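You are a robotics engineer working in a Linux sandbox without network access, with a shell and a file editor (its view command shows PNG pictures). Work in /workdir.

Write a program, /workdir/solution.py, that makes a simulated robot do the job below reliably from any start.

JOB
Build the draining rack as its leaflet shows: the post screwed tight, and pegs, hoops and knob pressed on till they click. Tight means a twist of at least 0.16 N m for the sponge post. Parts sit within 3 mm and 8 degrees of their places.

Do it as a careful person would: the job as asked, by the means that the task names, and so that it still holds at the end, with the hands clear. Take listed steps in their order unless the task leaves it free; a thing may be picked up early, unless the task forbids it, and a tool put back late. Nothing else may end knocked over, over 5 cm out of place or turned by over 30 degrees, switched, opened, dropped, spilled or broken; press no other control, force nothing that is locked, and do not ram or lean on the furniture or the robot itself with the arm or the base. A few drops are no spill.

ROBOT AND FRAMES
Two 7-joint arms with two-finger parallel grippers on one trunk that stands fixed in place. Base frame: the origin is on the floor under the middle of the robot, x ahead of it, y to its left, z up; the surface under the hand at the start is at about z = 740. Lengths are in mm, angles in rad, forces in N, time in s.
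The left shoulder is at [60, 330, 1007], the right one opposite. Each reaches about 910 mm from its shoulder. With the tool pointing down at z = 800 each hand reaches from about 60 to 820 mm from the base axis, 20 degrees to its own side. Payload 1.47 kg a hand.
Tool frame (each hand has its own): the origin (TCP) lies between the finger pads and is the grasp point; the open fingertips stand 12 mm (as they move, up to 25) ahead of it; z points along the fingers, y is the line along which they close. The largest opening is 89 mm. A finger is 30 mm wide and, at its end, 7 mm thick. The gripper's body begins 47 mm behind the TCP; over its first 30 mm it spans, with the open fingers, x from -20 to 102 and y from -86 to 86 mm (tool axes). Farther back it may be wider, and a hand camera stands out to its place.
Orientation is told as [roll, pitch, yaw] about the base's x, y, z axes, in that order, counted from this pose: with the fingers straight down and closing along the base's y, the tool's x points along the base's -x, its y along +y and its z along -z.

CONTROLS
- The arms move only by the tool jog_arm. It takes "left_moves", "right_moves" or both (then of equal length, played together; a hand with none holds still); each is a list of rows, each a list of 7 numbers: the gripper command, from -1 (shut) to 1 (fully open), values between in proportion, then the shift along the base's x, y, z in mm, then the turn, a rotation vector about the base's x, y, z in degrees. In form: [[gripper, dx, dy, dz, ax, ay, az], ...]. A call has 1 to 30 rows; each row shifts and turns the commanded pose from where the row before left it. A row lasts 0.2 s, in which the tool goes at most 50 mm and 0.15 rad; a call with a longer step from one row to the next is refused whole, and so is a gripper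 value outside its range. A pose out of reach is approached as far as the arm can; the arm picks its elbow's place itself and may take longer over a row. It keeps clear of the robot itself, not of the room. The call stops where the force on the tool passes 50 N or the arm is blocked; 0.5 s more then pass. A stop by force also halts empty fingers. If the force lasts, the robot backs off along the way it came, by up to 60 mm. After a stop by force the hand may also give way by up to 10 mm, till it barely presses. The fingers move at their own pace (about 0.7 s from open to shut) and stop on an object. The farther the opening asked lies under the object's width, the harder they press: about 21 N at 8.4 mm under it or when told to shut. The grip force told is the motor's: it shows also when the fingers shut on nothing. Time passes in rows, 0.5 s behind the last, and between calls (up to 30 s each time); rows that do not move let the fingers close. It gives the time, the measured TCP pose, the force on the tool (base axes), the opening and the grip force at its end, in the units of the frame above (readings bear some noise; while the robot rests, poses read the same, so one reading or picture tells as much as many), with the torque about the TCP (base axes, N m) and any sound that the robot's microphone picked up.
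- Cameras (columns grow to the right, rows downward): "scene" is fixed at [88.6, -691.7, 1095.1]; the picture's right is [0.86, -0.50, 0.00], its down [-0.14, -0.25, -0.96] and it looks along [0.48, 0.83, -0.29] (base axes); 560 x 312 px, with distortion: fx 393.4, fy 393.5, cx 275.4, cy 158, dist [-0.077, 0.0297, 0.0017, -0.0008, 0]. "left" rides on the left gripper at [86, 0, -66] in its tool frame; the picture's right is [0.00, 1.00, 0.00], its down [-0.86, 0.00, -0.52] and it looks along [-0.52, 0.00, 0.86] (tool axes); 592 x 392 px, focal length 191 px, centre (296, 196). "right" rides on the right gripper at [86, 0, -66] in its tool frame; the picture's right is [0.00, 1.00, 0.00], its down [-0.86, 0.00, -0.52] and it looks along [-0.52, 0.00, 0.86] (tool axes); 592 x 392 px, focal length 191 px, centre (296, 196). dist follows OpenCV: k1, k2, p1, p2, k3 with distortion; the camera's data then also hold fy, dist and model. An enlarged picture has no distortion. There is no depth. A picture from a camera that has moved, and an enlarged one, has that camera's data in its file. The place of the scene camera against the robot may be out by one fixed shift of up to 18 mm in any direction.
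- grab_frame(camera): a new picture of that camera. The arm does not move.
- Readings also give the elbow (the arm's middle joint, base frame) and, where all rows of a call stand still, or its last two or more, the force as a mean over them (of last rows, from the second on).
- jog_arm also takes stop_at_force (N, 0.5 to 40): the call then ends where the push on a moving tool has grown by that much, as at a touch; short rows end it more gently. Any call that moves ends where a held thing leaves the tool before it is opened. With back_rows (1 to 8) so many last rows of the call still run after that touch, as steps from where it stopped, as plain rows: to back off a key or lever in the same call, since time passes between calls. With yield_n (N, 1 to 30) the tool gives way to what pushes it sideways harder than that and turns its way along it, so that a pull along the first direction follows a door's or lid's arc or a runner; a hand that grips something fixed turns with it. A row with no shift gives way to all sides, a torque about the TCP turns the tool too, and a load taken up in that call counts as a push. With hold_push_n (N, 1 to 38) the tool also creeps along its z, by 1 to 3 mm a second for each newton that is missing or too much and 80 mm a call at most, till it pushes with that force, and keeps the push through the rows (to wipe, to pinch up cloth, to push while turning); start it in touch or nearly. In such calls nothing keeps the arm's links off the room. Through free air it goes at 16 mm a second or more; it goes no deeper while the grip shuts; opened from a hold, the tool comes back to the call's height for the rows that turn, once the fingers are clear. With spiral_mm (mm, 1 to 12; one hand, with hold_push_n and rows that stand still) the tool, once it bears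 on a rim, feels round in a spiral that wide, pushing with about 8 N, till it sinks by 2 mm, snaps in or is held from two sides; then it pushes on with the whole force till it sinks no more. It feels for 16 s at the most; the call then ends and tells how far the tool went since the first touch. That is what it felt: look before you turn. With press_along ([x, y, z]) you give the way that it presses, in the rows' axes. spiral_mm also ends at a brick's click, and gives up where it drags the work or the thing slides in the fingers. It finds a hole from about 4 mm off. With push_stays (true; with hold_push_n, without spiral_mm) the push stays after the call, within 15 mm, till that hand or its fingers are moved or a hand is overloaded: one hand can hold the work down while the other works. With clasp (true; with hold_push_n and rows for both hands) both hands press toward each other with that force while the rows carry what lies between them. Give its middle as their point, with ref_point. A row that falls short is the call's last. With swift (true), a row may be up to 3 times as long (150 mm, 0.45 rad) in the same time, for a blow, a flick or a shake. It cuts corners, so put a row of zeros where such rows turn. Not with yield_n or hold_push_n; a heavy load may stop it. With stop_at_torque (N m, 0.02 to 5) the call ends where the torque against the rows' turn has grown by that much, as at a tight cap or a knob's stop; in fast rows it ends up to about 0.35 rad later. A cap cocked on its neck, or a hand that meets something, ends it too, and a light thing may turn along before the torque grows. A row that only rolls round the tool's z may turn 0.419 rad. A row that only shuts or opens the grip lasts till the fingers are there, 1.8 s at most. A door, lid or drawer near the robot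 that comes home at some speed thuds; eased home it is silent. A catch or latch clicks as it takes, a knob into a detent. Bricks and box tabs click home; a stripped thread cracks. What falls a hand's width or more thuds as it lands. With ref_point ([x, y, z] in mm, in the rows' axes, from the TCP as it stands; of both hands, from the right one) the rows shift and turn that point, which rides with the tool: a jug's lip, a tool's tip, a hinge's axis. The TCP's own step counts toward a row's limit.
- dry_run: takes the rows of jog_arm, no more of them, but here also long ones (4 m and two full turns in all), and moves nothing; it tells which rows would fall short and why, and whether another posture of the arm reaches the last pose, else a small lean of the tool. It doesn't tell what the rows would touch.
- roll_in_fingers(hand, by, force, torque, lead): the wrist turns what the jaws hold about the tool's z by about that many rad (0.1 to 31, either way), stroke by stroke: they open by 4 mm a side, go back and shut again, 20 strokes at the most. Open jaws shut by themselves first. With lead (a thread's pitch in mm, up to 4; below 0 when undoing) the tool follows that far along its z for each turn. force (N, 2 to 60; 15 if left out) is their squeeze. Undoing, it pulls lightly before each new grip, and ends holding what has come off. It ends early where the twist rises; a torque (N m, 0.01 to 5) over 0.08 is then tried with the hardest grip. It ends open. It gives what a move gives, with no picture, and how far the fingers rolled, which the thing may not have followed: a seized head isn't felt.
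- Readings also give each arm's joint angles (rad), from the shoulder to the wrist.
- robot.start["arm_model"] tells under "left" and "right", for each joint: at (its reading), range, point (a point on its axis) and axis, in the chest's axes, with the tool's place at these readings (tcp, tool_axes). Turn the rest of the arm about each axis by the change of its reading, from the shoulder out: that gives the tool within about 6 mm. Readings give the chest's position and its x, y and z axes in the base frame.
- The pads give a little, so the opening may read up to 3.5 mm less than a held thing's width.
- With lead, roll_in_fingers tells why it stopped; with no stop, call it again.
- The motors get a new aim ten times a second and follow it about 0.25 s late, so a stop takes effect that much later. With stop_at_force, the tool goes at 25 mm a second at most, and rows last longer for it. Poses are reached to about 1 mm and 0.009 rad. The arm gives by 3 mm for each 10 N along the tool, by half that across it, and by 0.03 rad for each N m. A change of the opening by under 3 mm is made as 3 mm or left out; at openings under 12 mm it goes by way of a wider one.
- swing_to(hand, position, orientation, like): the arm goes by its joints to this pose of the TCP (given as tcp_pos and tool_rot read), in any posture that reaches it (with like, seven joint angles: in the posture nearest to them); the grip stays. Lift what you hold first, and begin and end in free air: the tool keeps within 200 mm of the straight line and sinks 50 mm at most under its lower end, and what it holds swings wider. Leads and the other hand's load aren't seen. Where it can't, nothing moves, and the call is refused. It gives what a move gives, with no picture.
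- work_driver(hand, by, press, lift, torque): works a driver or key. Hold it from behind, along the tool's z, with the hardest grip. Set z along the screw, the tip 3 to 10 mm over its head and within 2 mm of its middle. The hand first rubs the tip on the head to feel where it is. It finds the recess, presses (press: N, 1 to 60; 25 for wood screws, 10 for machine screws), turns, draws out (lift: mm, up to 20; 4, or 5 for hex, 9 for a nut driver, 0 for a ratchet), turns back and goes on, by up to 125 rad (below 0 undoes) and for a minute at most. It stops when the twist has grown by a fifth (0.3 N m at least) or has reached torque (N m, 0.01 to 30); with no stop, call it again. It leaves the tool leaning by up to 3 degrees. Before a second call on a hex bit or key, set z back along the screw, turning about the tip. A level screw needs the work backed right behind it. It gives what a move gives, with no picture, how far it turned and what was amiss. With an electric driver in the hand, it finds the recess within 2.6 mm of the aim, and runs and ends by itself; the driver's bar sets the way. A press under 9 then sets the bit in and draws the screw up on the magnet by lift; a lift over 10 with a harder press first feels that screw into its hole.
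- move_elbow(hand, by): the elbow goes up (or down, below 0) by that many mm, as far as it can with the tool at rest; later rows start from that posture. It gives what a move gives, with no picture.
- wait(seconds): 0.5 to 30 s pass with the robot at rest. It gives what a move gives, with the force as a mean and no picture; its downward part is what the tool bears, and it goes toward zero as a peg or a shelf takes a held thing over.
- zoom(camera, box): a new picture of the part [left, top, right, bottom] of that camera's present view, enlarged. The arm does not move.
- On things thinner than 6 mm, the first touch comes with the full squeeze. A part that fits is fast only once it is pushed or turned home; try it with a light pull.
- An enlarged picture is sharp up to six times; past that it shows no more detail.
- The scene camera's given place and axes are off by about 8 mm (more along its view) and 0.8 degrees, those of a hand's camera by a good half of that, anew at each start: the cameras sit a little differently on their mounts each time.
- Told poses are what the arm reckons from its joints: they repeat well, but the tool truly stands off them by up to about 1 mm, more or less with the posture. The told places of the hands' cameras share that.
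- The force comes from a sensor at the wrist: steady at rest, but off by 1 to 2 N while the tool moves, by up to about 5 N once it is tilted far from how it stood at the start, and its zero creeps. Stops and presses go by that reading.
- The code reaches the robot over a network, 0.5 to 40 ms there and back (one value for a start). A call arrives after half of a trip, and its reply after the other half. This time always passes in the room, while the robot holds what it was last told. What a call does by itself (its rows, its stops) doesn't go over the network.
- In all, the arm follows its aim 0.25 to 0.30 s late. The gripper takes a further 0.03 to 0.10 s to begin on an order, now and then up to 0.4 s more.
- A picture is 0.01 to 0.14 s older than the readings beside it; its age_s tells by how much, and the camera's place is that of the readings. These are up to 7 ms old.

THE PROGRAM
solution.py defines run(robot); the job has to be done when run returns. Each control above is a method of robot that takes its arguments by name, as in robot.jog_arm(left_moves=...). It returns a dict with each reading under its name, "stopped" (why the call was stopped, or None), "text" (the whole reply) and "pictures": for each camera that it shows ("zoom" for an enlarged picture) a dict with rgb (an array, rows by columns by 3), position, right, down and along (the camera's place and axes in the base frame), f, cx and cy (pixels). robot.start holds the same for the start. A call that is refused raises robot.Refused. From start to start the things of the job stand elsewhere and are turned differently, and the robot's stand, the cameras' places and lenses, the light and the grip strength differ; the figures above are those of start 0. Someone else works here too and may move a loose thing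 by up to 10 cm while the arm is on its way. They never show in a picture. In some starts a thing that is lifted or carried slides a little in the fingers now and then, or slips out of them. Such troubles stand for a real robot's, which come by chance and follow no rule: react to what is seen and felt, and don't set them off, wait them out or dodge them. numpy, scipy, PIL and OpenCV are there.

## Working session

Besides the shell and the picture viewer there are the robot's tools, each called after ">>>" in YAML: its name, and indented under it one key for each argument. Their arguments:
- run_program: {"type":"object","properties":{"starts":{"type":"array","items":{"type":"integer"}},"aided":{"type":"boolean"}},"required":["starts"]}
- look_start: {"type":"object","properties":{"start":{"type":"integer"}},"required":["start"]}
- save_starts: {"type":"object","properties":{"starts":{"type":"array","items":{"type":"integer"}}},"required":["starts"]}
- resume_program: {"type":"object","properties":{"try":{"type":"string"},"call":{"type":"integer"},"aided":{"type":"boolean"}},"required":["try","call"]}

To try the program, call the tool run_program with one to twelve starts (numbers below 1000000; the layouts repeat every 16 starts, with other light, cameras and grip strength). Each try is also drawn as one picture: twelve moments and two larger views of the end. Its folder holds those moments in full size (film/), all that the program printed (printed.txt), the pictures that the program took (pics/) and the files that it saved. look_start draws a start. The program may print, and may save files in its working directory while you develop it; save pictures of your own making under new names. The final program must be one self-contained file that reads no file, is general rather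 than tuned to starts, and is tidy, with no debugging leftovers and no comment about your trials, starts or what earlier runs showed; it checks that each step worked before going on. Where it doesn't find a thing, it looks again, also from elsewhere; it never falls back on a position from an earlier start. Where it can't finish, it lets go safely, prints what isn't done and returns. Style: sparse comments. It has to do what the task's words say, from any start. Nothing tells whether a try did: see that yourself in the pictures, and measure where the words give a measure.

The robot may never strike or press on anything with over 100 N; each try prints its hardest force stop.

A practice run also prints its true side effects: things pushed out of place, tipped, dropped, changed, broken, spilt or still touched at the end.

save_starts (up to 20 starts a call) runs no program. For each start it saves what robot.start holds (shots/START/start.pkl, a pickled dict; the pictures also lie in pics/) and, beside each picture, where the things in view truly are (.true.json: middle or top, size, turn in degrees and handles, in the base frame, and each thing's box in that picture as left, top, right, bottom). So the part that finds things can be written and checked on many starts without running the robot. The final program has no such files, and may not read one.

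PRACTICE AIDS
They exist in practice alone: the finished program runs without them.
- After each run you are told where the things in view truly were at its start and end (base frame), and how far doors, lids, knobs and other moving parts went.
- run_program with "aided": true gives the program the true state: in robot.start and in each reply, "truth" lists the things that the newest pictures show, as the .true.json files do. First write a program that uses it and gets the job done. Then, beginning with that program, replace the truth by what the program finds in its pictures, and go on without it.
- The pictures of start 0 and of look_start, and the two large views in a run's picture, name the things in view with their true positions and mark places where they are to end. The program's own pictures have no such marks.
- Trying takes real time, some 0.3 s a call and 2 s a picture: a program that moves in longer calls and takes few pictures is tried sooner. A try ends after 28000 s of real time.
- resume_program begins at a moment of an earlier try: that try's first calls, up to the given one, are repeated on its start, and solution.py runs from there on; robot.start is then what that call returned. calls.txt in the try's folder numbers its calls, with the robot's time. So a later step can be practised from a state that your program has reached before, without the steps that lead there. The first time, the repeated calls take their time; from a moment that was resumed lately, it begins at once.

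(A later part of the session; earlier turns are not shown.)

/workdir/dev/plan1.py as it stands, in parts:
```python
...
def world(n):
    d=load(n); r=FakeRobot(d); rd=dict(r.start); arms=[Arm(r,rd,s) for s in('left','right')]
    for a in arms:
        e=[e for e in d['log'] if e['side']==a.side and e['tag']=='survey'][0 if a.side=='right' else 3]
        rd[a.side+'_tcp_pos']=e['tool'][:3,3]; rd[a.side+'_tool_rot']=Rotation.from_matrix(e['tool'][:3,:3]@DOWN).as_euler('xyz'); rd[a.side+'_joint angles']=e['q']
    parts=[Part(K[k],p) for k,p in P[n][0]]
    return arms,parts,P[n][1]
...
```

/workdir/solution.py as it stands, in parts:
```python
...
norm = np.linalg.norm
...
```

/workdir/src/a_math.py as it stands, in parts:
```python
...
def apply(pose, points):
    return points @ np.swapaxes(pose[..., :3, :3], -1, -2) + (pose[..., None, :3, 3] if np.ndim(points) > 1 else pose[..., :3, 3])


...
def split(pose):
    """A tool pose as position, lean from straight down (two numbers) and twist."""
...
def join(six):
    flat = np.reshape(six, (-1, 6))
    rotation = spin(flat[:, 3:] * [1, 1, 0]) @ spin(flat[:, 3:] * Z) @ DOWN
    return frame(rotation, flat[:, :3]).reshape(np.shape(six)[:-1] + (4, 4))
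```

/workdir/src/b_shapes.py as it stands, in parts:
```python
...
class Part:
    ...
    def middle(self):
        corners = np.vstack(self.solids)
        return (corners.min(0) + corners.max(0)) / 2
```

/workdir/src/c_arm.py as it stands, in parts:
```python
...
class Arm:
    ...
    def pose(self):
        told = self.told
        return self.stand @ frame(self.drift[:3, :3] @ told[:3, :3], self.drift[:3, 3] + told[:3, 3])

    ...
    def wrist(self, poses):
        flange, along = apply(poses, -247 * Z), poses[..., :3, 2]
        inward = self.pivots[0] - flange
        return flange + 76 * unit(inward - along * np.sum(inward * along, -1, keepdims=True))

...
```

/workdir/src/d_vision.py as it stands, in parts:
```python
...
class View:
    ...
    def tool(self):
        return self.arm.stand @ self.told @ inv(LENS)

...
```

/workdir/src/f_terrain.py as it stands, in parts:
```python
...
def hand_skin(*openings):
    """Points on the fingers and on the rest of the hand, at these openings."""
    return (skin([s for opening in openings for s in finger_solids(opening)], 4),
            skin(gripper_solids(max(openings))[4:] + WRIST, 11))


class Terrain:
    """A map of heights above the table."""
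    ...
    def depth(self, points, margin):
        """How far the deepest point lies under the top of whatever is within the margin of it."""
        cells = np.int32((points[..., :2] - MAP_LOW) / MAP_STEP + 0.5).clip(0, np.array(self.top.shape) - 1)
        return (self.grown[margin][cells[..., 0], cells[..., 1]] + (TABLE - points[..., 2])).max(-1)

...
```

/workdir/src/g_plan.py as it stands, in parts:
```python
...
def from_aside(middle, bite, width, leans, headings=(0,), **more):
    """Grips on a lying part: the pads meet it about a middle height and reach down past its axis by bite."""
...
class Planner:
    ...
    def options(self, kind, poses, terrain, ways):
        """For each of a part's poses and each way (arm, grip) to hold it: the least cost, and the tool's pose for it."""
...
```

View /tmp/m1.png

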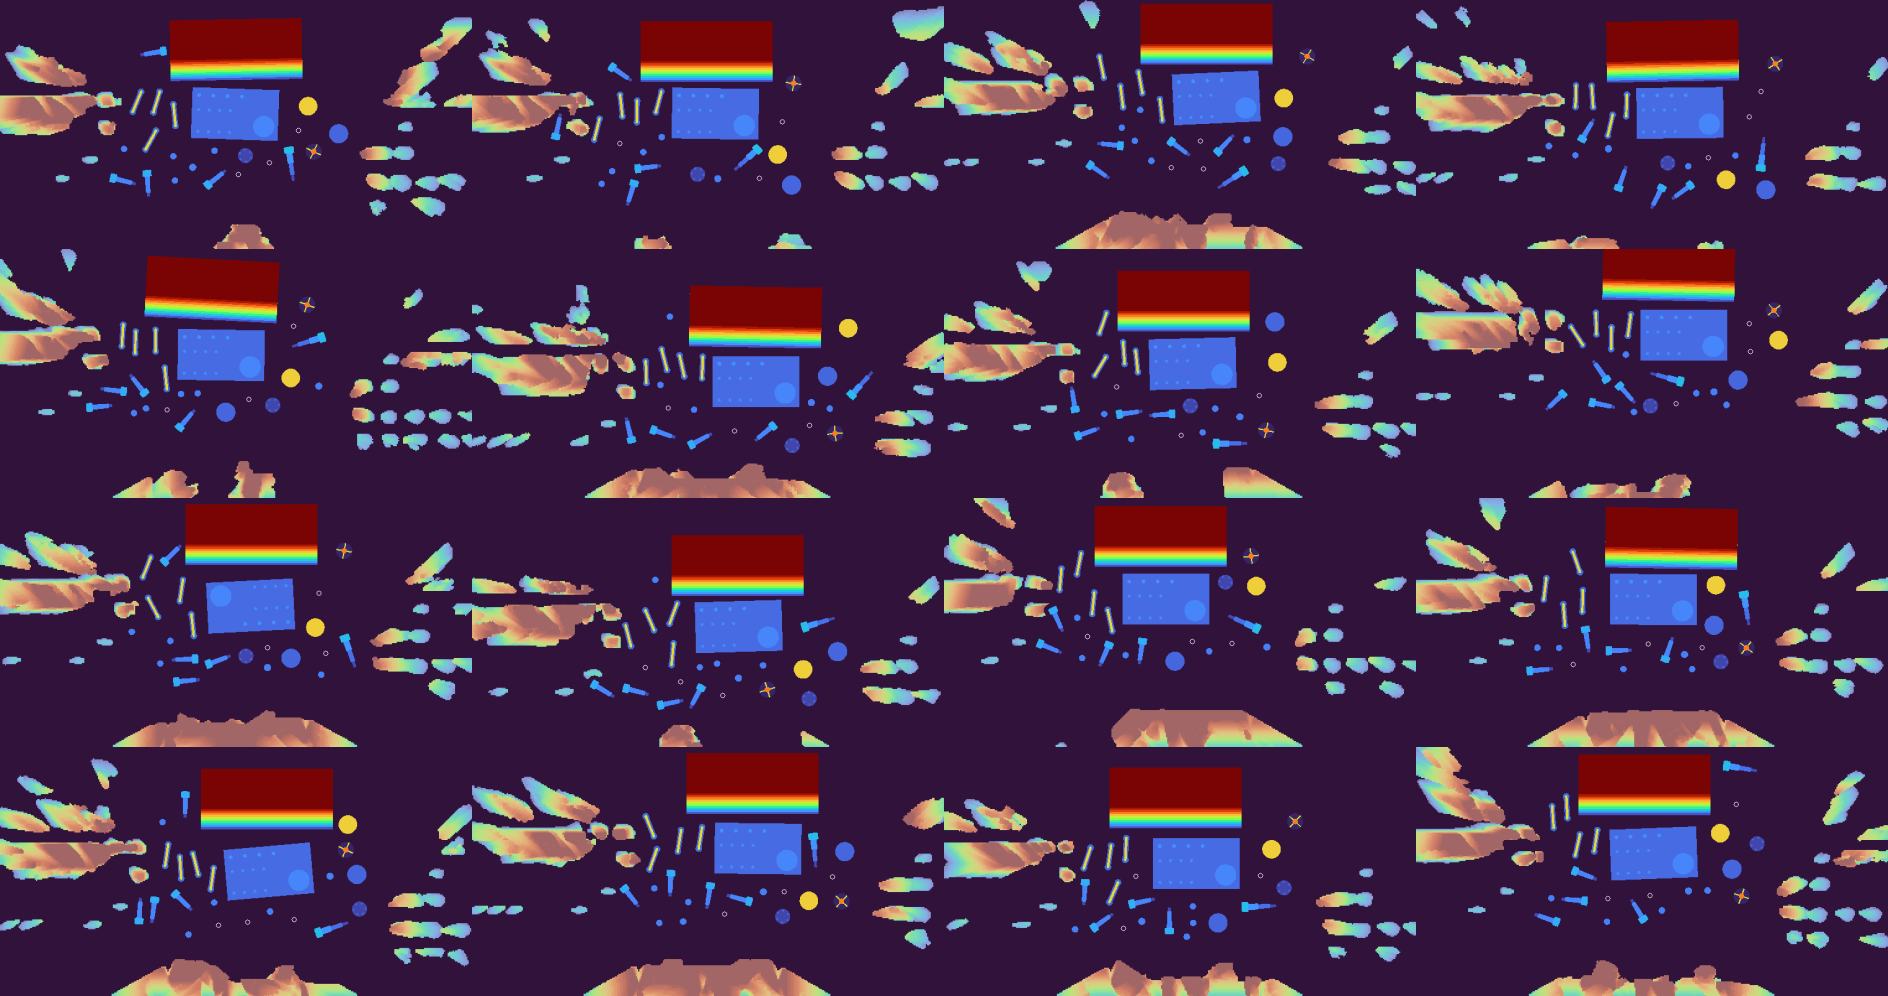

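```bash
cd /workdir/dev; cat > plan2.py <<'E'
from plan1 import *
for n in (17,24,28):
  arms,parts,C=world(n); base=parts[0]; pl=Planner(arms)
  for p in parts[2:]:
    if p.kind is PEG:
        T=Terrain(C,[o for o in parts if o is not p and o.kind is not PEG]); a=arms[0]
        ways=[(a,g) for g in GRIPS[PEG]]
        c,t=pl.options(PEG,[p.pose],T,ways)
        if np.isfinite(c).any() or p.middle[1]<100: continue
        print(n,p.middle,p.pose[:3,2],[(o.kind.name,o.middle[:2].round()) for o in parts if o is not p and norm(o.middle-p.middle)<170])
        s=''
        for lean in (40,55,70,90,110,125,140):
          for side in (0,1):
            s+=f'\n{lean}{"+-"[side]} '
            for skew in (-60,-44,-22,0,22,44,60):
                g=replace(from_aside(42,7,13.4,(lean,))[side],skew=skew); tool=g.on(p.pose[None])
                f,b=(apply(tool[0],x) for x in hand_skin(g.width,g.gap))
                ex=norm(a.wrist(tool)[0]-a.pivots[0])-STRETCH
                s+=f'{ex:5.0f}/{T.depth(f,2):3.0f}/{T.depth(b,5):4.0f}  ' if ex<10 else '   -            '
        print('\n'.join(l for l in s.split('\n') if '/' in l))
E
python3 plan2.py
```

```text
17 [770.96 286.18 754.38] [-0.56 -0.82 -0.13] [('plate hoop', array([643., 231.])), ('plate hoop', array([662., 282.])), ('plate hoop', array([674., 161.]))]
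40+  -171/ -5/ 105   -171/ -5/ 105   -147/ -5/ 105    -86/ -5/  94     -4/ -5/ 121     -               -            
40-  -171/ -5/  53   -171/ -5/  53   -147/ -5/  53    -86/ -5/  65     -4/ -5/ 121     -               -            
55+  -159/ -4/  73   -155/ -4/  73   -130/ -4/  73    -81/ -4/  59    -17/ -4/  99     -               -            
55-  -159/ -4/  26   -155/ -4/  26   -130/ -4/  25    -81/ -4/  59    -17/ -4/ 100     -               -            
70+  -122/ -3/  41   -118/ -3/  28    -99/ -3/  41    -66/ -3/  49    -24/ -3/  78     -               -            
70-  -122/ -3/   2   -118/ -3/   6    -99/ -3/  27    -66/ -3/  49    -24/ -3/  78     -               -            
90+   -45/ -2/  34    -44/ -2/  49    -39/ -2/  43    -32/ -2/  15    -23/ -2/   6    -14/ -2/  33     -7/ -2/  81  
90-   -45/ -2/  34    -44/ -2/  49    -39/ -2/  43    -32/ -2/  15    -23/ -2/   7    -14/ -2/  13     -7/ -2/  -5  
110+    -               -               -               -               -4/ -5/ -10    -23/ -5/   8    -35/ -5/  53  
110-    -               -               -               -               -4/ -5/ -10    -23/ -5/   2    -35/ -5/  -7  
125+    -               -               -               -               -              -34/ -5/  10    -64/ -5/  24  
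125-    -               -               -               -               -              -34/ -5/   8    -64/ -5/  80  
140+    -               -               -               -               -              -36/ -4/  28    -82/ -4/  36  
140-    -               -               -               -               -              -36/ -4/  27    -82/ -4/ 114  
17 [593.44 490.76 754.38] [ 0.97 -0.2  -0.13] [('plate hoop', array([586., 360.]))]
40+  -108/ 55/  99    -50/ 65/ 155     -               -               -               -               -            
40-  -108/ 55/  99    -50/ 63/ 103     -               -               -               -               -            
55+  -131/ 91/  89    -84/ 68/ 113    -28/ 58/ 123     -               -               -                6/ 34/ 123  
55-  -131/ 88/  89    -84/ 59/  95    -28/ 58/  96     -               -               -                6/ 34/  94  
70+  -145/109/  83   -114/ 96/  89    -76/ 69/  91    -49/ 40/  90    -37/ 59/  89    -41/ 62/  85    -54/ 45/  91  
70-  -145/109/  85   -114/ 96/  88    -76/ 69/  85    -49/ 40/  90    -37/ 59/  89    -41/ 62/  77    -54/ 45/  81  
90+  -154/120/  82   -147/112/  84   -139/ 66/  85   -133/ 43/  86   -130/ 67/  78   -131/ 73/  82   -134/ 94/  80  
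90-  -154/120/  82   -147/112/  84   -139/ 66/  85   -133/ 43/  86   -130/ 67/  78   -131/ 73/  83   -134/ 94/  80  
110+  -167/ 88/  80   -181/ 61/  81   -197/ 62/  75   -209/ 40/  66   -215/ 54/  49   -213/ 49/  66   -208/ 33/  73  
110-  -167/ 88/  80   -181/ 61/  81   -197/ 62/  76   -209/ 40/  67   -215/ 54/  49   -213/ 49/  65   -208/ 33/  73  
125+  -155/100/  85   -187/ 91/  87   -227/ 58/  77   -255/ 39/  56   -268/ 54/  56   -264/ 51/  66   -251/ 38/  78  
125-  -155/100/  85   -187/ 91/  87   -227/ 58/  78   -255/ 39/  56   -268/ 54/  56   -264/ 50/  66   -251/ 38/  76  
140+  -136/111/  93   -185/110/  94   -246/ 54/  81   -286/ 39/  16   -301/ 63/  60   -297/ 63/  75   -280/ 53/  77  
140-  -136/111/  93   -185/110/  94   -246/ 54/  79   -286/ 39/  16   -301/ 63/  55   -297/ 62/  75   -280/ 53/  72  
24 [817.39 212.33 754.38] [ 0.7  -0.7  -0.13] [('plate hoop', array([705., 178.])), ('plate hoop', array([779., 289.]))]
110+    -               -               -                8/ -5/ 101      0/ -5/ 102     -1/ -5/  54      3/ -5/  76  
110-    -               -               -                8/ -5/   6      0/ -5/  19     -1/ -5/  54      3/ -5/  76  
125+    -               -               -3/ -5/  10    -35/ -5/  20    -53/ -5/  15    -55/ -5/  26    -46/ 77/  49  
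125-    -               -               -3/ -5/  26    -35/ -5/  32    -53/ -5/  18    -55/ -5/  26    -46/ 77/  51  
140+    -               -              -20/ -4/  25    -67/ -4/  25    -91/ -4/  31    -93/ 56/   8    -82/ 79/  25  
140-    -               -              -20/ -4/  53    -67/ -4/  62    -91/ -4/  31    -93/ 56/   9    -82/ 79/  72  
28 [817.26 165.14 754.38] [-0.99  0.01 -0.13] [('peg tip', array([761., 239.]))]
40+   -53/ -5/  27    -89/ -5/  33   -106/ -5/  87   -106/ -5/  49    -87/ -5/ 108    -31/138/ 145     -            
40-   -53/ -5/  11    -89/ -5/  32   -106/ -5/  31   -106/ -5/  49    -87/ -5/ 108    -31/138/ 151     -            
55+   -43/ -4/  -5    -72/ -4/  -5    -92/ -4/  58    -91/ -4/  68    -70/ -4/ 110    -25/ -4/ 145     -            
55-   -43/ -4/ -32    -72/ -4/ -32    -92/ -4/   0    -91/ -4/  68    -70/ -4/ 107    -25/ -4/ 148     -            
70+   -21/ -3/ -30    -42/ -3/ -30    -57/ -3/  59    -56/ -3/  80    -40/ -3/ 118     -9/ -3/ 153     -            
70-   -21/ -3/  93    -42/ -3/  81    -57/ -3/  59    -56/ -3/  80    -40/ -3/ 116     -9/ -3/ 153     -            
```

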